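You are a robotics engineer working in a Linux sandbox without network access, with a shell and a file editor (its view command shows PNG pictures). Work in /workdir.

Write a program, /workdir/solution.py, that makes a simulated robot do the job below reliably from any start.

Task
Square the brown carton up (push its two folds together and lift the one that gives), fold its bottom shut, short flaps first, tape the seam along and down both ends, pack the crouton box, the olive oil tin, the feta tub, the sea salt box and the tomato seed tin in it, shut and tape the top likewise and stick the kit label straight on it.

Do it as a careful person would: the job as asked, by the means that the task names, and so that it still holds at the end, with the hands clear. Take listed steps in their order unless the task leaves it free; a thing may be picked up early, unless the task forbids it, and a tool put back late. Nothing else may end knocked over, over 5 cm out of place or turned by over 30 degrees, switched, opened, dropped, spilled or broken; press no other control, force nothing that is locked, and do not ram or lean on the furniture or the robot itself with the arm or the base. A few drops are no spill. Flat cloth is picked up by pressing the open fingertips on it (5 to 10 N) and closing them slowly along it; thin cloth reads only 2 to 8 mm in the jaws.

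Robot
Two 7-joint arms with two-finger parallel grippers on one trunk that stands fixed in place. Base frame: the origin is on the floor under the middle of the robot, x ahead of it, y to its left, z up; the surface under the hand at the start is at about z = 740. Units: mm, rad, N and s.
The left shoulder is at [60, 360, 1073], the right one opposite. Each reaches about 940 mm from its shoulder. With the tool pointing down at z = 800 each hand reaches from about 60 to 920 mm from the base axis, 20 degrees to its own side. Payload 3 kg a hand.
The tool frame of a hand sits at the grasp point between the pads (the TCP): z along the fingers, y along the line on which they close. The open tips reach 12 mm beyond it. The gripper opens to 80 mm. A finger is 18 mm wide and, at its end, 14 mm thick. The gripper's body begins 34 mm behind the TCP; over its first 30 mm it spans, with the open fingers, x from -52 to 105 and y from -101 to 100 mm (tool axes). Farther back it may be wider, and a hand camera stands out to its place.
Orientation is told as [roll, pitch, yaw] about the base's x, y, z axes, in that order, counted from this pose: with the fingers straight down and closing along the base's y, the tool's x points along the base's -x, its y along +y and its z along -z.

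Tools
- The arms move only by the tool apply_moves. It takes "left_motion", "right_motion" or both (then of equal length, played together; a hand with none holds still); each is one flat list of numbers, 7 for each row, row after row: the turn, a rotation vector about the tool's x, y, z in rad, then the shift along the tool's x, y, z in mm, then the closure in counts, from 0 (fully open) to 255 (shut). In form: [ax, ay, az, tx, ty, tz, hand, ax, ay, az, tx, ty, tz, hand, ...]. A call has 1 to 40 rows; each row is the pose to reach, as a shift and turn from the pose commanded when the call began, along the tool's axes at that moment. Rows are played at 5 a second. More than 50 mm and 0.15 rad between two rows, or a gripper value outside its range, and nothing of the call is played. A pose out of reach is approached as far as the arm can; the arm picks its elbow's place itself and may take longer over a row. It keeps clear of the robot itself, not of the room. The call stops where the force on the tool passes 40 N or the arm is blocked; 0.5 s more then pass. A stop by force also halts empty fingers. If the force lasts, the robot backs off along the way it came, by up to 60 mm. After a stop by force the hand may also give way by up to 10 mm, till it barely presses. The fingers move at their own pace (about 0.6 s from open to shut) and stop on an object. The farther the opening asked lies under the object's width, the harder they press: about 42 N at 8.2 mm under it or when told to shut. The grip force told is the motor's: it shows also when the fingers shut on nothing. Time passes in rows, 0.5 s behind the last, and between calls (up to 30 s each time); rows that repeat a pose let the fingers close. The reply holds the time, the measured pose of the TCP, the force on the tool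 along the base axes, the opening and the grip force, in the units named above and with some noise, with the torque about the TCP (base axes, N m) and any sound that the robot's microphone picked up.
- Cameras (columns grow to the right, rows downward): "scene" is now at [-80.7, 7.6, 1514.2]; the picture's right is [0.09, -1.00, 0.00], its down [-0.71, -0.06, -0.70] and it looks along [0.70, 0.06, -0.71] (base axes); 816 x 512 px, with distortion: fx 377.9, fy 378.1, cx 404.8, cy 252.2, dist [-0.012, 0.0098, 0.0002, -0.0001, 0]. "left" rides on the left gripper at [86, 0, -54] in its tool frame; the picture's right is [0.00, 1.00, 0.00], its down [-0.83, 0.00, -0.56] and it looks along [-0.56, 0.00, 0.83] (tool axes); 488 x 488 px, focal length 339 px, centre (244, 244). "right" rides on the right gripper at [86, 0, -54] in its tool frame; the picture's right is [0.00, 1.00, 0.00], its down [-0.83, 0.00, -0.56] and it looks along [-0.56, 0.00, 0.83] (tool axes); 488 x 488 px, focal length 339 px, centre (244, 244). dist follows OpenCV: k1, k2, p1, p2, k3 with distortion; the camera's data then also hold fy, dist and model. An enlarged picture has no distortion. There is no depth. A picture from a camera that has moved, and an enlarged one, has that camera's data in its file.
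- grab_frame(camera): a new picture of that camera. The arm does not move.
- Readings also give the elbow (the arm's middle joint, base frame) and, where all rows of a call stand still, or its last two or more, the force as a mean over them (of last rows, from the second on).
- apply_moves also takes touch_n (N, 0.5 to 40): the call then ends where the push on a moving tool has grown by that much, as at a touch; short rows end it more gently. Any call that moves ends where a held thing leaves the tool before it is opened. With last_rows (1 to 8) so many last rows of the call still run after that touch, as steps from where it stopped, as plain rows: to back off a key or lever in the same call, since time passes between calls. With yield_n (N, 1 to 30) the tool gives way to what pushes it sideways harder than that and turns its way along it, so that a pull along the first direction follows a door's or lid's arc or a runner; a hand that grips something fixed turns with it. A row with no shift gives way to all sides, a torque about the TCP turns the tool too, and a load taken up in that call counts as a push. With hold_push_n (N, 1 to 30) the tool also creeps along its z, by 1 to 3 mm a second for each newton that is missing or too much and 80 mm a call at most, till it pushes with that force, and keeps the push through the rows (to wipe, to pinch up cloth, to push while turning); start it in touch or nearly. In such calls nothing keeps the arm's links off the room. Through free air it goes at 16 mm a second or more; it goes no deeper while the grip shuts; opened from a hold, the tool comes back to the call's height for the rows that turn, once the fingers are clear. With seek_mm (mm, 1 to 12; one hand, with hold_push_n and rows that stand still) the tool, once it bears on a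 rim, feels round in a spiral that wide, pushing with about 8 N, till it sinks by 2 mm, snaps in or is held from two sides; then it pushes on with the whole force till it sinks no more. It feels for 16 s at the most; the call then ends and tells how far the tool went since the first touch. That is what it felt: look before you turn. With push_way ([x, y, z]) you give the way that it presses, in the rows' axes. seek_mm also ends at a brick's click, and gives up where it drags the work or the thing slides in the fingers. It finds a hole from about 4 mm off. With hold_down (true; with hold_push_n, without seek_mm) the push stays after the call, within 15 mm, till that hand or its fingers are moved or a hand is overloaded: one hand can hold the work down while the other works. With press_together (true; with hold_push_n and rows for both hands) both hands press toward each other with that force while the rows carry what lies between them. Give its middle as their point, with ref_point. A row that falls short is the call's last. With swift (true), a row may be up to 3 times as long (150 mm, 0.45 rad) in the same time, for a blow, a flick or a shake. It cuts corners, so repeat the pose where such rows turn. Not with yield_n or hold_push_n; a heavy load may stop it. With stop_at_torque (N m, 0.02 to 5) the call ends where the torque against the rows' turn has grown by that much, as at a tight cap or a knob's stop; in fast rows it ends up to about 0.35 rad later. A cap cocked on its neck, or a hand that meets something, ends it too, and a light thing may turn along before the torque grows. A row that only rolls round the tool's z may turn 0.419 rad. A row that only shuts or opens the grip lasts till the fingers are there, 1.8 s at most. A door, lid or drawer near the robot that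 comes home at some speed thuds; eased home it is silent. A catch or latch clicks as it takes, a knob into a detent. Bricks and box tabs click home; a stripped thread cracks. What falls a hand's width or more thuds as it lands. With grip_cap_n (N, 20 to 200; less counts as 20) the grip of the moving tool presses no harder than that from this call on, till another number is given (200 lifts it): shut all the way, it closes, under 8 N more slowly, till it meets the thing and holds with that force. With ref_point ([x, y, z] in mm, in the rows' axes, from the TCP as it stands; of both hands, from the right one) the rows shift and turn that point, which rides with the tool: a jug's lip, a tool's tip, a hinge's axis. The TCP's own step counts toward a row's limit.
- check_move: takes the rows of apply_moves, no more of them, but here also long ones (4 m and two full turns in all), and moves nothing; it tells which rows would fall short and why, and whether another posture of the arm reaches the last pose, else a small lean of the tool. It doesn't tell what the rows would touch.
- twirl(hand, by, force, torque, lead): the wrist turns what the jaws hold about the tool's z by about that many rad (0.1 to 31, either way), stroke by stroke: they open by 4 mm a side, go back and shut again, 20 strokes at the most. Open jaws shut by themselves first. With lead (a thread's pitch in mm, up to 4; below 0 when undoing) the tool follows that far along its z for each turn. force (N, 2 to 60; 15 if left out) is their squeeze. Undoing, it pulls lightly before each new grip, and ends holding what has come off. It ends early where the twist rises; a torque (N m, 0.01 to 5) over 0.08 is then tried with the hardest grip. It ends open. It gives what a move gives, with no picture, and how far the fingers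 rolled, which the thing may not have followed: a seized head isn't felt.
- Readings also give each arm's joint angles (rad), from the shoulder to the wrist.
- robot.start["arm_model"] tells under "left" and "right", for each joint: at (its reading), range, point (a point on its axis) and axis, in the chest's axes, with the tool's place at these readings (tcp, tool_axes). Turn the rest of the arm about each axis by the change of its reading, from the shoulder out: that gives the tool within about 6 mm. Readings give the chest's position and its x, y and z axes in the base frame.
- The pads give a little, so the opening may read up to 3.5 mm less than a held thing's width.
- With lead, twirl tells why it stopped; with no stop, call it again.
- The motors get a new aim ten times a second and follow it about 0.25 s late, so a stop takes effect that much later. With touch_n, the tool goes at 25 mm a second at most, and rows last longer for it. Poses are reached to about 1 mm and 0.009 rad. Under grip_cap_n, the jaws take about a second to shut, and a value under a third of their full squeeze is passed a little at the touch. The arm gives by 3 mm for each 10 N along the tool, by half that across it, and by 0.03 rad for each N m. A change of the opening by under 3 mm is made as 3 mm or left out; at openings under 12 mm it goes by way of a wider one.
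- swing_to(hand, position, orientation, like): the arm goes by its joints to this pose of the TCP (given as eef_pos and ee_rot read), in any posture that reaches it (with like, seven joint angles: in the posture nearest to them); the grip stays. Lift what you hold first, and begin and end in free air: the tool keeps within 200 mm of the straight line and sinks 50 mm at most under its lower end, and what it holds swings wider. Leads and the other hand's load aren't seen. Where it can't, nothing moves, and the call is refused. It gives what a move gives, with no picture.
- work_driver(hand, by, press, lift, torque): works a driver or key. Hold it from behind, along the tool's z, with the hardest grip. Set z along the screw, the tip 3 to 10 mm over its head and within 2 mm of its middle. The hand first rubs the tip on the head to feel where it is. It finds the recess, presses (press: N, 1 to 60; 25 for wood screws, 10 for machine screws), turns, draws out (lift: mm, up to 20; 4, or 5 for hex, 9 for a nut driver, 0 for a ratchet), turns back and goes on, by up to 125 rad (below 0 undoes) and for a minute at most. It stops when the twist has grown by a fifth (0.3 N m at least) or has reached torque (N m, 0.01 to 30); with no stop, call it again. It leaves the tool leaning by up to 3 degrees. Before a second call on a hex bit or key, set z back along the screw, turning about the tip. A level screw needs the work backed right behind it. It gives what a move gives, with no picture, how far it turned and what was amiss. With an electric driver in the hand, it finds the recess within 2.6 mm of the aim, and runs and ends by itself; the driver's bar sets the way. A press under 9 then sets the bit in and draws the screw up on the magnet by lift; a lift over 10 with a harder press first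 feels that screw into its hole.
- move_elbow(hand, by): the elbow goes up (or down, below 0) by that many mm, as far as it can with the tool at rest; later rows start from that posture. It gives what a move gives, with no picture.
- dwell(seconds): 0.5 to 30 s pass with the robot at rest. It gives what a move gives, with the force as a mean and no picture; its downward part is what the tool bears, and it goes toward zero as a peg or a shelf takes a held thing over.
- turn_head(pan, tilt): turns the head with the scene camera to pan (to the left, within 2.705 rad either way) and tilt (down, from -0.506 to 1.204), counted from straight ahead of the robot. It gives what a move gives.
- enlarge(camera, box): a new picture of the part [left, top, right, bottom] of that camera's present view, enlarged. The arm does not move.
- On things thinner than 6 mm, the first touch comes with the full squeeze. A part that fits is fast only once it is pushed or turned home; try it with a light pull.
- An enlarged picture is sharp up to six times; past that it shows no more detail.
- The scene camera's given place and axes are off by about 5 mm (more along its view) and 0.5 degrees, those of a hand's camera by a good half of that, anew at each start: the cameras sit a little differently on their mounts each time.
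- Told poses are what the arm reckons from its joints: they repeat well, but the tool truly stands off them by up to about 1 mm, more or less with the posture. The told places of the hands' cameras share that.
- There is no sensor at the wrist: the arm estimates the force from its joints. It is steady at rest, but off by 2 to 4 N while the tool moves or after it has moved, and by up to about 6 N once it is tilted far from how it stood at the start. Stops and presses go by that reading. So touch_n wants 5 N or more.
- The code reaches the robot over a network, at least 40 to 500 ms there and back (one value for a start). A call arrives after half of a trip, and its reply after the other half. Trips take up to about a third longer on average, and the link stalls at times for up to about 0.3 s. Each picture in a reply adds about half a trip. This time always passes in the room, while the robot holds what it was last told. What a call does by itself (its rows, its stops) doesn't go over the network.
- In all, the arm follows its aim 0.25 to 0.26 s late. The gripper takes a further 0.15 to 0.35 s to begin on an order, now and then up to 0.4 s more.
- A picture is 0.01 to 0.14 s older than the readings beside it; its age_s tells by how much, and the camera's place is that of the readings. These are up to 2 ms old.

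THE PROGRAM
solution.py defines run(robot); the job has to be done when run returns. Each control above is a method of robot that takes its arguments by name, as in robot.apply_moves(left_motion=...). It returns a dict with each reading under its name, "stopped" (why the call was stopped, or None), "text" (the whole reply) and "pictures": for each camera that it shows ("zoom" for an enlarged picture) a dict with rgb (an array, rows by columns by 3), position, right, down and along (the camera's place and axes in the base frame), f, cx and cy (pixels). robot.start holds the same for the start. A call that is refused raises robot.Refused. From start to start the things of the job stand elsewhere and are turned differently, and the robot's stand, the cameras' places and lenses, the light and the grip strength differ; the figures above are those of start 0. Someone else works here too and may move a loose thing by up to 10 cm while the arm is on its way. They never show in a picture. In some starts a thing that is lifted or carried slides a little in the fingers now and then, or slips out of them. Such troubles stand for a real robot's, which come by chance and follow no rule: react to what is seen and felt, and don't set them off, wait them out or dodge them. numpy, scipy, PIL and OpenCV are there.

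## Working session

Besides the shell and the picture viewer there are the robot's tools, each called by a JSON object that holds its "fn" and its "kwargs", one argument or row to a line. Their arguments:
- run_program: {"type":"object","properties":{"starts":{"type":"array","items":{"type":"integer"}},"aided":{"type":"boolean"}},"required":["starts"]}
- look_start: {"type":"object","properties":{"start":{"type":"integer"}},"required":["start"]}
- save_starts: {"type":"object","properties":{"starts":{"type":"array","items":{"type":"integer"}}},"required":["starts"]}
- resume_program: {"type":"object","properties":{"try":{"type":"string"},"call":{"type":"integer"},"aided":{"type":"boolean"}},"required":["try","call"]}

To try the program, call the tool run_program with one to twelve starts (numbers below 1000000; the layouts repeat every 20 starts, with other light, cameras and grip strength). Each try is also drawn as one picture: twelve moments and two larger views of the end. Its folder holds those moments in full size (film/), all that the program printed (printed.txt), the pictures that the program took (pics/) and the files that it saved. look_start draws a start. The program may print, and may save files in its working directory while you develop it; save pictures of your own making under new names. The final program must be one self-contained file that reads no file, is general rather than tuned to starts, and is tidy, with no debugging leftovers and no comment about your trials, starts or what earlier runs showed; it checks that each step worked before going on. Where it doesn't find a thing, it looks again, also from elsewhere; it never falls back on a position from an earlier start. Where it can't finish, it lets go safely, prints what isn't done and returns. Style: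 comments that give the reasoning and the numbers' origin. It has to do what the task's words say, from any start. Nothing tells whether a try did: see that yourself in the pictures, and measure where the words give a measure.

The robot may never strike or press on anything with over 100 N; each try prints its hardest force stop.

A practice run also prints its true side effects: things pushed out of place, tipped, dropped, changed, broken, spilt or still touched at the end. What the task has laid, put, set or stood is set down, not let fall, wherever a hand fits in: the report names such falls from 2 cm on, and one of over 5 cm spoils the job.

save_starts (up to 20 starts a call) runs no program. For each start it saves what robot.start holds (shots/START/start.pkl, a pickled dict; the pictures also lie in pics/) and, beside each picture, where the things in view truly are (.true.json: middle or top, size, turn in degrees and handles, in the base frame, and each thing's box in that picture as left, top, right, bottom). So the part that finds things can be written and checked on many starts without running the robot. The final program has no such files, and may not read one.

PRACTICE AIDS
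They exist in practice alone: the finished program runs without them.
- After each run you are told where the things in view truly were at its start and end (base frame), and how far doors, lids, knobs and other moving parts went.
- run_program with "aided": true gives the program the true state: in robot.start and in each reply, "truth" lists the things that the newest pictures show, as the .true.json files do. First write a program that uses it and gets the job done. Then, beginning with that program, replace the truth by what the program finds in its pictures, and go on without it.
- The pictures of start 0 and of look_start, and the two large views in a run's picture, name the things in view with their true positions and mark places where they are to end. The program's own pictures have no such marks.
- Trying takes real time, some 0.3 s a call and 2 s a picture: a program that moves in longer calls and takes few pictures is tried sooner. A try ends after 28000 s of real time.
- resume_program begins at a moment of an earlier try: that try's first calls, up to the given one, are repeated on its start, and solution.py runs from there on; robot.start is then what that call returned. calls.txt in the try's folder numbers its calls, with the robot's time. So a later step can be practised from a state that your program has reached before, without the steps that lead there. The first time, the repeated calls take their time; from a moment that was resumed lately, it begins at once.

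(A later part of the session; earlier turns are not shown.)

```bash
cd /workdir; wc -l src/*.py; cat src/10_arm.py src/20_move.py
```

```text
    88 src/00_head.py
    45 src/05_box.py
   207 src/10_arm.py
   187 src/20_move.py
   168 src/30_view.py
    89 src/32_fit.py
   257 src/35_find.py
    43 src/38_eyes.py
   319 src/40_steps.py
   241 src/45_plan.py
   214 src/50_job.py
   125 src/55_goods.py
   116 src/60_erect.py
    65 src/65_shut.py
   148 src/67_tape.py
   126 src/70_pack.py
    81 src/75_label.py
    34 src/90_run.py
  2553 total


# ---------------------------------------------------------------------------------------------
# The arms' geometry. It is that of the right arm with all joints at 0, as the arm model of the
# robot tells it; the left arm is its mirror image. Joint angles are in rad.

LIMITS = np.array([[-2.86, 2.86], [-1.73, 1.73], [-2.86, 2.86], [0.1, 3.04], [-2.86, 2.86], [-0.58, 3.12],
                   [-3.65, 2.08]])
EASY = np.array([0.3, 0.2, 0.1, 2.0, 0, 1.2, 0])  # elbow up, forearm not twisted
SHOULDER = np.array([60, -360, 1073.0])
UPPER_ARM, FOREARM, WRIST = np.array([[82.5, 0, 316], [-82.5, 0, 384], [-88, 0, 207.1]])
MIRROR = {'left': np.diag([1.0, -1, 1]), 'right': np.eye(3)}

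# The hand in its tool axes, as the robot's description and the pictures show it.
HAND_BOXES = [Box((0, 0, -71), np.eye(3), (44, 202, 74)),      # body
              Box((-41, 0, -61), np.eye(3), (22, 34, 38)),     # the black box on its back
              Box((89, 0, -63), np.eye(3), (32, 32, 34)),      # camera
              Box((48, 0, -66), np.eye(3), (52, 16, 20))]      # the camera's stalk
HAND_BALLS = np.array([[0, 0, -5, 22], [0, 40, -15, 27], [0, -40, -15, 27], [0, 72, -70, 46], [0, -72, -70, 46],
                       [-5, 0, -68, 52], [89, 0, -63, 28]], float)


def skin(box, pitch=14):
    """Points on the faces of a block."""
    p = np.stack(np.meshgrid(*[np.linspace(-1, 1, int(2 * h / pitch) + 2) for h in box.half]), -1).reshape(-1, 3)
    return box.at(p[np.abs(p).max(1) == 1] * box.half)


HAND_SKIN = np.concatenate([skin(b) for b in HAND_BOXES])


def finger(opening, side):
    """A finger is 18 wide; it is 14 thick at its tip and flares to 26."""
    return np.array([(x, side * (opening / 2 + y * thick), z) for z, thick in ((12, 14), (-6, 20), (-25, 26), (-34, 26))
                     for x in (-9, 9) for y in (0, 1)])


def hand_points(step):
    p, r, opening = step
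    return p + np.concatenate([HAND_SKIN, finger(opening, 1), finger(opening, -1)]) @ r.T


def link_axes(q):
    a = np.degrees(q)
    upper = rz(a[..., 0]) @ ry(a[..., 1]) @ rz(a[..., 2])
    fore = upper @ ry(a[..., 3])
    rolled = fore @ rz(a[..., 4])
    wrist = rolled @ ry(a[..., 5])
    return upper, fore, rolled, wrist, wrist @ rz(a[..., 6])


def tool_pose(q, hand):
    upper, fore, _, wrist, tool = link_axes(q)
    m = MIRROR[hand]
    return (SHOULDER + upper @ UPPER_ARM + fore @ FOREARM + wrist @ WRIST) @ m, m @ tool @ m


def postures(step, hand):
    """Joint angles that reach a pose: four in closed form for each angle of the last joint."""
    m, q7 = MIRROR[hand], np.arange(LIMITS[6, 0] + 0.03, LIMITS[6, 1], 0.04)
    wrist = m @ step[1] @ m @ rz(-np.degrees(q7))
    w = m @ step[0] - SHOULDER - wrist @ WRIST
    a, b = norm(UPPER_ARM), norm(FOREARM)
    found = []
    with np.errstate(invalid='ignore'):
        q4 = (np.arccos(((w * w).sum(-1) - a * a - b * b) / (2 * a * b))
              + np.arctan2(UPPER_ARM[0], UPPER_ARM[2]) - np.arctan2(FOREARM[0], FOREARM[2]))
        u, v = FOREARM + UPPER_ARM @ ry(np.degrees(q4)), np.einsum('nji,nj->ni', wrist, w)
        for bend in (1, -1):
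            reach = bend * np.sqrt(u[:, 0] ** 2 - v[:, 1] ** 2)
            q5 = np.arctan2(0, u[:, 0]) - np.arctan2(v[:, 1], reach)
            q6 = np.arctan2(reach, u[:, 2]) - np.arctan2(v[:, 0], v[:, 2])
            upper = wrist @ ry(-np.degrees(q6)) @ rz(-np.degrees(q5)) @ ry(-np.degrees(q4))
            for s in (1, -1):
                found.append(np.stack([np.arctan2(s * upper[:, 1, 2], s * upper[:, 0, 2]),
                                       s * np.arccos(np.clip(upper[:, 2, 2], -1, 1)),
                                       np.arctan2(s * upper[:, 2, 1], -s * upper[:, 2, 0]), q4, q5, q6, q7], -1))
    middle = LIMITS.mean(1)
    q = middle + wrap(np.concatenate(found) - middle, 2 * np.pi)
    return q[joint_margin(q) > 0]


def joint_margin(q):
    return np.nan_to_num(np.minimum(q - LIMITS[:, 0], LIMITS[:, 1] - q).min(-1), nan=-1)


ARM_RADII = np.array([62, 62, 62, 58, 58, 60, 60, 52, 42, 42, 54, 54, 50, 48, 48, 48, 48], float)


def arm_balls(q, hand):
    """Middles of the balls (ARM_RADII) that cover upper arm, elbow, forearm and wrist."""
    upper, fore, rolled, wrist, _ = link_axes(q)
    elbow = SHOULDER + upper @ UPPER_ARM
    joint = elbow + fore @ FOREARM
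    parts = [(SHOULDER + 0 * elbow, upper, [(0, 0, 120), (0, 0, 190), (0, 0, 250)]),
             (elbow, upper, [(0, -55, 0), (0, 55, 0)]),
             (joint, rolled, [(0, 0, -290), (0, 0, -230), (0, 35, -170), (0, 80, -120), (0, 80, -70), (0, 40, 0),
                              (0, 76, 0), (0, 0, 0)]),
             (joint, wrist, [(-88, 0, t) for t in (-30, 3, 35, 70)])]
    return np.concatenate([o[..., None, :] + np.array(p, float) @ np.swapaxes(r, -1, -2) for o, r, p in parts],
                          -2) @ MIRROR[hand]


def all_balls(q, hand, load):
    """Middles and radii of the balls that cover the arm, the hand and its load (tool axes)."""
    p, r = tool_pose(q, hand)
    carried = np.r_[HAND_BALLS, load]
    return (np.concatenate([arm_balls(q, hand), p[..., None, :] + carried[:, :3] @ np.swapaxes(r, -1, -2)], -2),
            np.r_[ARM_RADII, carried[:, 3]])


def ball_gap(centres, radii, boxes, other=None):
    """The least room between the balls of an arm and the table, the robot and the blocks."""
    x, y, z = np.moveaxis(centres, -1, 0)
    # Toward the sides the table holds things up to 110 mm high that are not looked at.
    gap = z - TABLE - np.clip((np.abs(y) + radii - 560) * 1.5, 0, 110)
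    gap = np.minimum(gap, np.hypot(x + 110, y) - 90)  # trunk and head
    post = np.hypot(x - SHOULDER[0], np.abs(y) + SHOULDER[1]) - 72 + np.maximum(0, z - 1130)  # under the shoulders
    gap[..., 10:] = np.minimum(gap, post)[..., 10:]
    for box in boxes:
        gap = np.minimum(gap, box.distance(centres))
    if other is not None:
        gap = np.minimum(gap, (norm(centres[..., None, :] - other[0]) - other[1]).min(-1))
    gap = (gap - radii).min(-1)
    n = len(ARM_RADII)
    if len(radii) > n:  # the hand against its own upper arm
        own = norm(centres[..., n:, None, :] - centres[..., None, :7, :]) - radii[n:, None] - radii[:7]
        gap = np.minimum(gap, own.min((-1, -2)))
    return gap


def follow(path, hand, boxes=(), other=None):
    """The postures at the first step, the worst margin along the path from each, and those at its end.

    Like the robot, it takes each step with the least turn of the joints, and where one is at its limit
    it makes do with the others. The margin is the distance from the limits in rad, or the arm's room
    from the blocks and the other arm in units of 100 mm; it is below 0 where a step is missed.
    """
    m, first = MIRROR[hand], postures(path[0], hand)
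    q, worst = first, np.ones(len(first))
    for p, r, _ in path if len(first) else ():
        free = np.ones(q.shape, bool)
        for _ in range(3):
            upper, fore, rolled, wrist, tool = link_axes(q)
            elbow = SHOULDER + upper @ UPPER_ARM
            joint = elbow + fore @ FOREARM
            tip = joint + wrist @ WRIST
            about = np.stack([Z + 0 * tip, rz(np.degrees(q[:, 0]))[..., 1], upper[..., 2], upper[..., 1], fore[..., 2],
                              rolled[..., 1], wrist[..., 2]], 1)
            lever = tip[:, None] - np.stack([SHOULDER + 0 * tip] * 3 + [elbow, joint, joint, tip], 1)
            effect = np.concatenate([np.cross(about, lever) / 300, about], -1) * free[..., None]  # 300 mm count as 1 rad
            miss = np.c_[(m @ p - tip) / 300, rotvec(m @ r @ m @ np.swapaxes(tool, 1, 2))]
            q = q + (effect @ np.linalg.solve(np.swapaxes(effect, 1, 2) @ effect + 1e-4 * np.eye(6), miss[..., None]))[..., 0]
            free &= (q > LIMITS[:, 0]) & (q < LIMITS[:, 1])
            q = np.clip(q, *LIMITS.T)
        balls = arm_balls(q, hand)  # the last four lie on the tool's axis, in whichever posture
        worst = np.minimum.reduce([worst, joint_margin(q), 0.4 - 20 * norm(miss), ball_gap(balls, ARM_RADII, (), other) / 100,
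                                   ball_gap(balls[:, :-4], ARM_RADII[:-4], boxes) / 100])
    return first, worst, q


def posture_worth(q, margin):
    return np.minimum(margin, 0.3) + 2 * np.minimum(margin, 0.15) - 0.04 * norm(q - EASY)


def route(start, goal, gap, need):
    """Corners of a way through joint space that keeps this much room, or None."""
    rng = np.random.default_rng(need)
    ends = gap(np.array([start, goal]))

    def free(a, b):
        q = np.linspace(a, b, int(np.abs(b - a).max() / 0.04) + 2)
        # Near its ends the way cannot have more room than they have.
        least = np.minimum(ends[0] - 3 + 40 * np.abs(q - start).max(1), ends[1] - 3 + 40 * np.abs(q - goal).max(1))
        return (gap(q) >= np.minimum(need, least)).all()

    def nearby(count, *spreads):
        q = start + (goal - start) * rng.random((count, 1)) + rng.normal(0, rng.choice(spreads, (count, 1)), (count, 7))
        return np.clip(q, LIMITS[:, 0] + 0.1, LIMITS[:, 1] - 0.1)

    if free(start, goal):
        return [start, goal]
    # One corner mostly does. The shortest ways, for the tool and for the joints, are tried first.
    corners = nearby(2000, 0.1, 0.2, 0.4)
    corners = corners[gap(corners) > need]
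    length = sum(norm(tool_pose(corners, 'right')[0] - tool_pose(q, 'right')[0]) + 100 * norm(corners - q)
                 for q in (start, goal))
    for q in corners[length.argsort()[:400:2]]:
        if free(start, q) and free(q, goal):
            return [start, q, goal]
    trees = [[start]], [[goal]]  # else two trees grow till they meet; a branch is its whole way from the root
    for i, q in enumerate(nearby(4000, 0.3, 0.9)):
        mine, theirs = trees[i % 2], trees[1 - i % 2]
        branch = mine[norm(np.array([b[-1] for b in mine]) - q).argmin()]
        q = branch[-1] + (q - branch[-1]) * min(1, 0.8 / norm(q - branch[-1]))
        if not free(branch[-1], q):
            continue
        mine.append(branch + [q])
        rest = theirs[norm(np.array([b[-1] for b in theirs]) - q).argmin()]
        if free(q, rest[-1]):
            way = (mine[-1] + rest[::-1])[::1 - 2 * (i % 2)]
            corners, at = [start], 0
            while at < len(way) - 1:
                at = next(j for j in range(len(way) - 1, at, -1) if j == at + 1 or free(way[at], way[j]))
                corners.append(way[at])
            return corners
    return None


# ---------------------------------------------------------------------------------------------
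# Moving

FAST, SLOW, CREEP = 45, 11, 3  # mm a row. A knock rises by about 5 N for each mm a row.
NO_LOAD = np.zeros((0, 4))


class Stopped(Exception):
    """A move did not get to its end."""


def shifted(step, by, opening=None):
    return step[0] + by, step[1], step[2] if opening is None else opening


def back(step, by, opening=None):
    """The step drawn back along the fingers."""
    return shifted(step, -by * step[1][:, 2], opening)


def between(a, b, part):
    return a[0] + (b[0] - a[0]) * part, a[1] @ rotmat(rotvec(a[1].T @ b[1]) * part), b[2]


def distance(a, b):
    """Shift (mm) and turn (rad) between two poses."""
    return norm(b[0] - a[0]), norm(rotvec(a[1].T @ b[1]))


def filled(paths, pace, turning=None):
    """Paths of equal length with steps put in, so that none is longer than the pace."""
    turning = turning or min(0.14, max(0.05, pace / 130))
    out = [[p[0]] for p in paths]
    for i in range(1, len(paths[0])):
        n = max(int(np.ceil(max(s / pace, t / turning, 1e-3))) for s, t in (distance(p[i - 1], p[i]) for p in paths))
        for o, p in zip(out, paths):
            o += [between(p[i - 1], p[i], k / n) for k in range(1, n + 1)]
    return out


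class Arms:
    """Keeps each hand's aim, as rows are counted from it, and the last readings."""

    def __init__(self, robot):
        self.robot, self.reading = robot, robot.start
        self.aim = {h: (*self.pose(h), 80) for h in HANDS}
        self.load = {h: NO_LOAD for h in HANDS}
        self.width = {}  # the opening with which a hand took what it holds
        self.heard = ''

    def pose(self, hand):
        turned = Rotation.from_euler('xyz', self.reading[hand + '_ee_rot']).as_matrix()
        return np.array(self.reading[hand + '_eef_pos'], float), turned @ DOWN

    def joints(self, hand):
        return np.array(self.reading[hand + '_joint angles'], float)

    def force(self, hand):
        return np.array(self.reading[hand + '_ft_force'], float)

    def opening(self, hand):
        return self.reading[hand + '_opening']

    def balls(self, hand):
        return all_balls(self.joints(hand), hand, self.load[hand])

    def anchor(self, *hands):
        """Count from where a free hand really is; that takes out its sag and its lag."""
        for h in hands:
            self.aim[h] = (*self.pose(h), self.aim[h][2])

    def take(self, reply):
        self.reading = reply
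        self.heard += ' '.join(t for t in reply['text'].split('\n') if t.startswith('heard'))

    def trouble(self):
        """Why the last call was stopped, or None. A thing can also slip out between two calls."""
        empty = [h for h, width in self.width.items() if self.opening(h) < width - 8]
        return f'({empty[0]} hand): the held thing left the tool' if empty else self.reading['stopped']

    def rows(self, hand, steps):
        p0, r0, _ = self.aim[hand]
        return [float(v) for p, r, opening in steps
                for v in (*rotvec(r0.T @ r), *(r0.T @ (p - p0)), round(255 * (1 - opening / 80)))]

    def move(self, pace=SLOW, rest=1, touch=None, cap=None, **paths):
        """Take one hand or both through their steps. With touch, tells whether a touch ended it."""
        hands = list(paths)
        steps = filled([[self.aim[h]] + list(paths[h]) for h in hands], pace)
        steps = [s[1:] + s[-1:] * rest for s in steps]
        options = {k: v for k, v in (('touch_n', touch), ('grip_cap_n', cap)) if v}
        for i in range(0, len(steps[0]), 40):
            part = {h: s[i:i + 40] for h, s in zip(hands, steps)}
            self.take(self.robot.apply_moves(**{h + '_motion': self.rows(h, s) for h, s in part.items()}, **options))
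            self.aim.update({h: s[-1] for h, s in part.items()})
            why = self.trouble()
            if not why and any(np.greater(distance(self.pose(h), self.aim[h]), (16, 0.12)).any() for h in hands):
                why = 'out of reach'
            if why:
                self.anchor(*hands)
                if touch and 'as much as was asked' in why:
                    return True
                raise Stopped(why)
        return False

    def jaws(self, cap=None, rest=3, **openings):
        self.move(rest=rest, cap=cap, **{h: [shifted(self.aim[h], 0, o)] for h, o in openings.items()})

    def press(self, force, reach, rest=None, **ways):
        """Feel forward, each hand along its way, till it pushes with the force; False if none is met.

        The arms give by about 0.3 mm for each newton. rest: the forces that were read in free air.
        """
        rest, gone = rest or {h: self.force(h) for h in ways}, dict.fromkeys(ways, 0.0)
        for _ in range(25):
            lack = {h: force + (self.force(h) - rest[h]) @ way for h, way in ways.items()}
            if all(-0.5 * force < miss < 0.15 * force for miss in lack.values()):
                return True
            if max(gone.values()) > reach:
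                break
            step = {h: np.clip(0.28 * miss, -3, 3) for h, miss in lack.items()}
            gone = {h: gone[h] + step[h] for h in ways}
            self.move(CREEP, **{h: [shifted(self.aim[h], step[h] * way)] for h, way in ways.items()})
        return False

    def nudge(self, pace=SLOW, **shifts):
        self.move(pace, **{h: [shifted(self.aim[h], by)] for h, by in shifts.items()})

    def ease(self, pace=SLOW, **paths):
        """Move in free air as far as it goes: the steps need not be reached."""
        for hand, path in paths.items():
            try:
                self.move(pace, **{hand: path})
            except Stopped as why:
                if 'left the tool' in str(why):
                    raise

    def lift(self, level, *hands):
        self.ease(FAST, **{h: [shifted(self.aim[h], Z * (level - self.aim[h][0][2]))] for h in hands
                           if self.aim[h][0][2] < level})

    def swing(self, hand, goal):
        """Go to a posture. swing_to takes only ways on which the tool goes nearly straight, so go in legs."""
        at = self.joints(hand)
        todo = list(np.linspace(at, goal, int(np.abs(goal - at).max() / 0.9) + 2)[1:])
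        while todo:
            p, r = tool_pose(todo[0], hand)
            try:
                self.take(self.robot.swing_to(hand=hand, position=p.tolist(), like=todo[0].tolist(),
                                              orientation=Rotation.from_matrix(r @ DOWN).as_euler('xyz').tolist()))
            except self.robot.Refused:
                if np.abs(todo[0] - at).max() < 0.2:
                    return False
                todo.insert(0, (at + todo[0]) / 2)
                continue
            self.anchor(hand)
            if self.trouble():
                raise Stopped(self.trouble())
            at = todo.pop(0)
        return True

    def travel(self, hand, path, boxes, alone):
        """Go to the path's first step, round the blocks, in a posture that suits the whole path.

        alone: the other arm stays where it is while this one is on the path.
        """
        other = self.balls(OTHER[hand])
        q, margin, _ = follow(filled([path], 60, 0.25)[0], hand, boxes, other if alone else None)
        if margin.max(initial=-1) < -0.2:
            raise Stopped(f'no posture of the {hand} arm fits')

        def gap(q):
            return ball_gap(*all_balls(q, hand, self.load[hand]), boxes, other)

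        worth = posture_worth(q, np.minimum(margin, gap(q) / 50 + 0.1))
        goal = q[(worth - 0.04 * norm(q - self.joints(hand))).argmax()]
        for need in (30, 55, 80, 15):  # where the robot refuses a way, it wants more room from itself
            way = route(self.joints(hand), goal, gap, need)
            if way and all(self.swing(hand, corner) for corner in way[1:]):
                break
        else:
            if norm(self.joints(hand) - goal) > 0.5:
                raise Stopped(f'no free way for the {hand} arm')
        self.move(**{hand: [path[0]]})
        self.anchor(hand)
```

```bash
cd /workdir; cat src/00_head.py src/05_box.py src/45_plan.py
```

```text
"""Erect, tape, pack and label the brown carton with two arms.

Units are mm, N and degrees unless a name says otherwise. A pose is (position, axes) in the base
frame; a step of a path is (position, axes, jaw opening).
"""
import contextlib
import functools
import itertools

import cv2
import numpy as np
from scipy import ndimage
from scipy.optimize import least_squares
from scipy.sparse import coo_matrix
from scipy.sparse.csgraph import connected_components
from scipy.spatial import cKDTree
from scipy.spatial.distance import cdist
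from scipy.spatial.transform import Rotation

HANDS = ('left', 'right')
SIDE = {'left': 1, 'right': -1}
OTHER = {'left': 'right', 'right': 'left'}
TABLE = 740.0
X, Y, Z = np.eye(3)
DOWN = np.diag([-1.0, 1.0, -1.0])  # tool axes at roll = pitch = yaw = 0


class Unfinished(Exception):
    """A step did not work and cannot be put right."""


def sin(a):
    return np.sin(np.radians(a))


def cos(a):
    return np.cos(np.radians(a))


def turn(axis, a):
    """Rotation by a about base axis 0, 1 or 2; a may be an array."""
    i, j = (axis + 1) % 3, (axis + 2) % 3
    m = np.zeros(np.shape(a) + (3, 3))
    m[..., axis, axis] = 1
    m[..., i, i] = m[..., j, j] = cos(a)
    m[..., j, i] = sin(a)
    m[..., i, j] = -sin(a)
    return m


def rx(a):
    return turn(0, a)


def ry(a):
    return turn(1, a)


def rz(a):
    return turn(2, a)


def norm(v):
    return np.linalg.norm(v, axis=-1)


def unit(v):
    v = np.asarray(v, float)
    return v / norm(v)[..., None]


def wrap(a, period=360):
    return (a + period / 2) % period - period / 2


def axes(z, x):
    """Tool axes with the fingers along z and the camera toward x."""
    z = unit(z)
    x = unit(np.asarray(x, float) - z * np.dot(x, z))
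    return np.c_[x, np.cross(z, x), z]


def rotvec(m):
    return Rotation.from_matrix(m).as_rotvec()


def rotmat(v):
    return Rotation.from_rotvec(v).as_matrix()


class Box:
    """A block: its middle, its axes and its size along them."""

    CORNERS = np.array(list(itertools.product((-1, 1), repeat=3)))

    def __init__(self, centre, axes, size):
        self.centre, self.axes, self.half = np.array(centre, float), axes, np.array(size, float) / 2

    def at(self, local):
        return self.centre + np.asarray(local, float) @ self.axes.T

    def corners(self):
        return self.at(self.CORNERS * self.half)

    def yaw(self):
        return np.degrees(np.arctan2(self.axes[1, 0], self.axes[0, 0]))

    def distance(self, points):
        """How far points lie outside; below 0 inside."""
        e = np.abs((points - self.centre) @ self.axes) - self.half
        return norm(np.maximum(e, 0)) + np.minimum(e.max(-1), 0)

    def hides(self, points, eye):
        """Whether the block lies between the eye and the points; its own outline stays seen."""
        a, d = (eye - self.centre) @ self.axes, (points - eye) @ self.axes + 1e-9
        half = np.maximum(self.half - 0.7, 0.05)
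        t0, t1 = (-half - a) / d, (half - a) / d
        enter, leave = np.minimum(t0, t1).max(-1), np.maximum(t0, t1).min(-1)
        return (enter < leave) & (enter < 1) & (leave > 0)

    def edges(self, foot=True):
        """The edges as pairs of ends; without those that stand on the table unless foot."""
        ends = [(a, b) for a, b in itertools.combinations(self.CORNERS, 2)
                if np.abs(a - b).sum() == 2 and (foot or a[2] + b[2] > -2)]
        return self.at(np.array(ends) * self.half)


def top_of(box):
    return box.corners()[:, 2].max()


def standing(xy, yaw, size, foot=TABLE):
    return Box([xy[0], xy[1], foot + size[2] / 2], rz(yaw), size)


# ---------------------------------------------------------------------------------------------
# Choosing where to work

ROOM_NEEDED = 14  # between a hand and a thing: twice what the pictures and the arm may be off
WRIST_SKIN = np.array([(48 * cos(a), 48 * sin(a), z) for a in range(0, 360, 20) for z in range(-240, -110, 20)])


def underside(steps, boxes=()):
    """The lowest points, one for each 8 mm square, of the hands at the steps and of the blocks."""
    p = np.concatenate([np.r_[hand_points(s), s[0] + WRIST_SKIN @ s[1].T] for s in steps] + [skin(b) for b in boxes])
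    p = p[p[:, 2].argsort()]
    return p[np.unique((p[:, :2] / 8).round(), axis=0, return_index=True)[1]]


def spread_out(points, places):
    """Points given about the origin, at each of the places (x, y, yaw)."""
    return points @ np.swapaxes(rz(places[:, 2]), 1, 2) + np.c_[places[:, :2], 0 * places[:, 2]][:, None]


def grid_of(xs, ys, yaws):
    return np.array(list(itertools.product(xs, ys, yaws)), float)


def margin(boxes=(), other=None, **paths):
    """The least margin of the arms along their paths, each in its best posture."""
    return min(follow(filled([path], 80, 0.3)[0], hand, boxes, other)[1].max(initial=-1) for hand, path in paths.items())


def erecting_margin(flat, tube):
    """Opening the tube and standing it on end are one long way; on the whole of it a joint may get to its limit."""
    way = erecting(flat, tube)
    return min(margin(**pair(way[:4])), margin(**pair(way[4:])), margin(**pair(way)) + 0.15)


def taping_margin(c):
    """The margin of the arms in taping. It is least where they cross, as the tape goes down the left end."""
    run = [placed(GUN_GRIP, *c.gun(*way)) for way in TAPE_WAY]
    first, worst, _ = follow(filled([run], 80, 0.3)[0], 'right')
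    if worst.max(initial=-1) < 0:
        return -1
    crossing = follow(filled([run[:7]], 80, 0.3)[0], 'right')[2][posture_worth(first, worst).argmax()]
    # The robot keeps its arms some 8 mm further apart than their balls are.
    return min(worst.max(), margin((), all_balls(crossing, 'right', NO_LOAD), left=[c.steadying(70), c.steadying(-8)]) - 0.08)


def packing_margin(c):
    """The margin of the arms in the open carton. At best the wrist clears its flaps by 5 mm."""
    paths = {'left': c.reaching_in(LOWEST, 1) + c.reaching_in(LOWEST, -1)[2:], 'right': c.reaching_in(LOWEST, 0)}
    return min(margin(**paths), 4 * margin(c.outline()[1], **paths))


def turning_margin(start, goal, height):
    return margin(**pair(turn_over(Carton(start[:2], start[2], True), Carton(goal[:2], goal[2], False), height)))


def carton_zone(bottom_up, height):
    """The room for the carton and its flaps and, given their height, for the hands that turn it over."""
    hands = [] if height is None else [s for gap in (0, 20) for s in (
        wall_grip(Z * height, 0, 0, gap) if bottom_up else wall_grip(Z * (2 * TABLE + 190 - height), 0, 180, gap))]
    return underside(hands, [standing((0, 0), 0, (200, 262, 10)), standing((0, 0), 0, (310, 250, 10), TABLE + 180)])


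def grasp(box, turned):
    """Jaws from above across one of the goods, with 7 mm to spare on each side and their tips 17 mm down it."""
    return box.at((0, 0, box.half[2] - 5)), box.axes @ rz(turned) @ DOWN, min(80, 2 * box.half[1] + 14)


def gap_to(blocks, *steps):
    points = np.concatenate([hand_points(s) for s in steps])
    return min(box.distance(points).min() for box in blocks)


def graspable(box, blocks):
    return max(gap_to(blocks, grasp(box, turned)) for turned in (0, 180)) >= 7


class Choice:
    """A place with its cost, the goods that are in the way there, and the room that is needed."""

    def __init__(self, place, cost, hinder, zone):
        self.place, self.cost, self.hinder, self.zone = place, cost, hinder, zone


class Room:
    """What stands on the table, as lists of blocks by name, and the choice of places between it."""

    def __init__(self, things, front):
        self.things, self.front = things, front

    def without(self, *names):
        return Room({name: boxes for name, boxes in self.things.items() if name not in names}, self.front)

    def blocks(self):
        return [box for boxes in self.things.values() for box in boxes]

    def gap(self, points):
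        return min(box.distance(points).min() for box in self.blocks())

    def crowding(self, points, places, need=ROOM_NEEDED):
        """For each thing, by how much it is too near to the points at each of the places."""
        short = {}
        for name, boxes in self.things.items():
            gap = np.full(len(places), float(need))
            for box in boxes:
                low = points[points[:, 2] < box.corners()[:, 2].max() + need]
                if len(low):
                    close = np.flatnonzero(norm(places[:, :2] - box.centre[:2])
                                           < norm(low[:, :2]).max() + norm(box.half) + need)
                    for i in np.array_split(close, len(close) // 100 + 1):
                        gap[i] = np.minimum(gap[i], box.distance(spread_out(low, places[i])).min(1, initial=need))
            short[name] = need - gap
        return short

    def sweeping(self, size, start, places):
        """Like crowding, for a block that is slid to the places. It may stay as near as it lies now."""
        rim = skin(standing((0, 0), 0, size))
        rim = rim[(oblong(rim[:, :2], 0, size[:2]) > -1) & (rim[:, 2] > TABLE + size[2] - 1)]
        rim[:, 2] = TABLE + 10
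        now = self.crowding(rim, start[None], 8)
        along = [self.crowding(rim, start + (places - start) * part, 8) for part in (0.2, 0.4, 0.7, 1)]
        return {name: 6 * np.maximum(0, np.max([a[name] for a in along], 0) - now[name] - 1) for name in now}

    def overhang(self, places, size):
        """The cost of standing with a footprint of this size within 15 mm of the table's edge."""
        depth = size[0] / 2 * np.abs(cos(places[:, 2])) + size[1] / 2 * np.abs(sin(places[:, 2]))
        return 20 * np.maximum(0, self.front + 15 + depth - places[:, 0])

    def choose(self, places, cost, zone, margin_at, *more):
        """The cheapest place. Too little room costs, and so does a margin in the joints under 0.2 rad.

        To set one of the goods aside costs 100, or 200 if it is hard to get at. more: further results of crowding.
        """
        short = self.crowding(zone, places)
        for name, s in itertools.chain(*(m.items() for m in more)):
            short[name] = np.maximum(short[name], s)
        for name, s in short.items():
            if name in GOODS:
                cost = cost + np.where(s > 3, 200 - 100 * graspable(self.things[name][0], self.without(name).blocks()), 10 * s)
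            else:
                cost = cost + 15 * s + 3 * s * s
        best, least = None, np.inf
        for i in np.argsort(cost)[:150]:
            if cost[i] >= least:
                break
            least, best = min((least, best), (cost[i] + np.interp(margin_at(places[i]), (-1, 0, 0.1, 0.2), (3000, 400, 60, 0)), i))
        return Choice(places[best], least, {name for name in short if name in GOODS and short[name][best] > 3},
                      spread_out(zone, places[best:best + 1])[0])

    def for_squaring(self, flat):
        """Where to square the carton, which can be slid there."""
        places = np.r_[[flat], flat * (1, 1, 0) + grid_of(range(-200, 61, 20), range(-120, 221, 20),
                                                          np.unique([-8, 0, 8, round(flat[2])]))]
        way = norm((places - flat) * (1, 1, 2))
        steps = [s for angle in (2, 20, 55, 75, 100, 126) for s in folds((0, 0, 0), angle)] + folds((0, 0, 0), 2, gap=9)
        choice = self.choose(places, 0.3 * way + 30 * (way > 0) + self.overhang(places, (130, 413)), underside(steps),
                             lambda p: erecting_margin(p, (590, 0, 25)),
                             self.sweeping((275, 413, 13), flat, places))
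        choice.zone = np.concatenate([choice.zone] + [skin(flat_block(p)) for p in np.linspace(flat, choice.place, 4)])
        return choice

    def hemming(self, places):
        """Like crowding, for the goods that could not be grasped beside the upright carton."""
        def gap(points):
            return block.distance((points - places[:, None] * (1, 1, 0)) @ rz(places[:, 2])).min(1)

        block, fixed, short = Carton((0, 0), 0, False).block(), self.without(*GOODS).blocks(), {}
        for name in GOODS.keys() & self.things.keys():
            box = self.things[name][0]
            free = [gap(underside([step])) > ROOM_NEEDED for step in (grasp(box, 0), grasp(box, 180)) if gap_to(fixed, step) > 7]
            short[name] = 10.0 * ~np.any(free + [gap(box.centre) > 190], 0)  # further off, it can be drawn out
        return short

    def for_work(self, bottom_up, height=None, landing=None):
        """Where the carton is to be folded and taped. Bottom up, it is also taken from there to its landing."""
        places, c = grid_of(range(490, 691, 20), range(-160, 121, 20), range(10, 36, 5)), Carton((0, 0), 0, bottom_up)
        # By the time that the top is shut the goods are inside, and for the tape the gun is in the hand.
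        guns = [c.gun(*way) for way in TAPE_WAY]
        more = [self.without(*GOODS).crowding(underside(c.folding(1) + c.folding(-1) + [c.push(1, 0, 30)]), places),
                self.without('tape gun', *GOODS).crowding(
                    underside([placed(GUN_GRIP, *g) for g in guns], [b for g in guns for b in gun_boxes(*g)]), places),
                {} if bottom_up else self.hemming(places)]

        def margin_at(p):
            there = Carton(p[:2], p[2], bottom_up)
            return min(taping_margin(there), margin(**{h: there.folding(SIDE[h]) for h in HANDS}),
                       turning_margin(p, landing, height) if bottom_up else packing_margin(there))

        # The arms have most freedom with the carton about here.
        cost = norm((places - (595, -10, 22)) * (0.25, 0.2, 1.5)) + self.overhang(places, (2 * FLANK, 2 * END))
        choice = self.choose(places, cost, carton_zone(bottom_up, height), margin_at, *more)
        if not bottom_up:  # what is set aside must leave room for the hand beside the carton
            choice.zone = skin(standing(choice.place, choice.place[2], (2 * FLANK + 140, 2 * END + 140, 1)))
        return choice

    def for_turning(self, start=None):
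        """The height of the grip; the places from and to which the carton is turned over, and where it is then packed."""
        packing, options = self.for_work(False), []
        room = self.without(*packing.hinder)
        places = np.r_[[packing.place], grid_of(range(410, 691, 20), range(-160, 161, 20), range(-10, 36, 5))]
        way = norm((places - packing.place) * (1, 1, 2))
        cost = 0.2 * way + 40 * (way > 0) + self.overhang(places, (2 * FLANK, 2 * END))
        carrying = room.sweeping((2 * FLANK, 2 * END, 100), packing.place, places)
        for height in (850, 865, 880):
            landing = room.choose(places, cost, carton_zone(False, height),
                                  lambda p: turning_margin(p if start is None else start, p, height), carrying)
            left = room.without(*landing.hinder)
            before = (left.for_work(True, height, landing.place) if start is None
                      else left.choose(start[None], np.zeros(1), carton_zone(True, height), lambda p: 1))
            options.append((height, before, landing, packing))
        return min(options, key=lambda o: o[1].cost + o[2].cost)

    def for_tube(self, flat, goal):
        """Where to stand the tube on end, before it is squared and carried to its goal."""
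        places = goal * (1, 1, 0) + grid_of(range(-80, 81, 20), range(-100, 101, 20), range(20, 51, 10))
        zone = underside([s for steps in tube_release((0, 0), 0) for s in steps],
                         [standing((0, 0), -44, (200, 300, 10)), standing((0, 0), -64, (130, 385, 10))])
        cost = norm((places - np.r_[goal[:2], 45]) * (0.2, 0.2, 1)) + self.overhang(places - (0, 0, 44), (200, 300))
        return self.choose(places, cost, zone, lambda p: erecting_margin(flat, p))

    def for_good(self, box, avoid, sliding=False):
        """One of the goods at a place nearby where it can be grasped, clear of the points to avoid."""
        start = np.r_[box.centre[:2], box.yaw()]
        if sliding:
            places = start + grid_of(range(-120, 121, 15), range(-120, 121, 15), [0])
        else:
            places = start + grid_of(range(-300, 301, 25), range(-300, 301, 25), range(-60, 91, 30))
        own = standing((0, 0), 0, 2 * box.half)
        short = [self.crowding(underside([grasp(own, turned)], [own]), places) for turned in (0, 180)]
        cost = 50 * np.minimum(*[sum(s.values()) for s in short]) + norm((places - start) * (1, 1, 0.3))
        if sliding:
            cost += 20 * sum(self.sweeping(2 * box.half, start, places).values())
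        rim = spread_out(own.corners()[::2] * (1, 1, 0) + TABLE * Z, places)
        rim = np.concatenate([rim, (rim + rim[:, [1, 3, 0, 2]]) / 2], 1)
        nearest = cKDTree(avoid[avoid[:, 2] < TABLE + 60][:, :2]).query(rim[..., :2])[0].min(1)
        cost += 30 * np.maximum(0, 35 - nearest) + self.overhang(places, 2 * box.half + 30)
        # A hand reaches well up to 700 mm from its shoulder.
        cost += 10 * np.maximum(0, np.hypot(places[:, 0] - SHOULDER[0], np.abs(places[:, 1]) + SHOULDER[1]) - 700)
        best = places[cost.argmin()]
        return standing(best, best[2], 2 * box.half)
```

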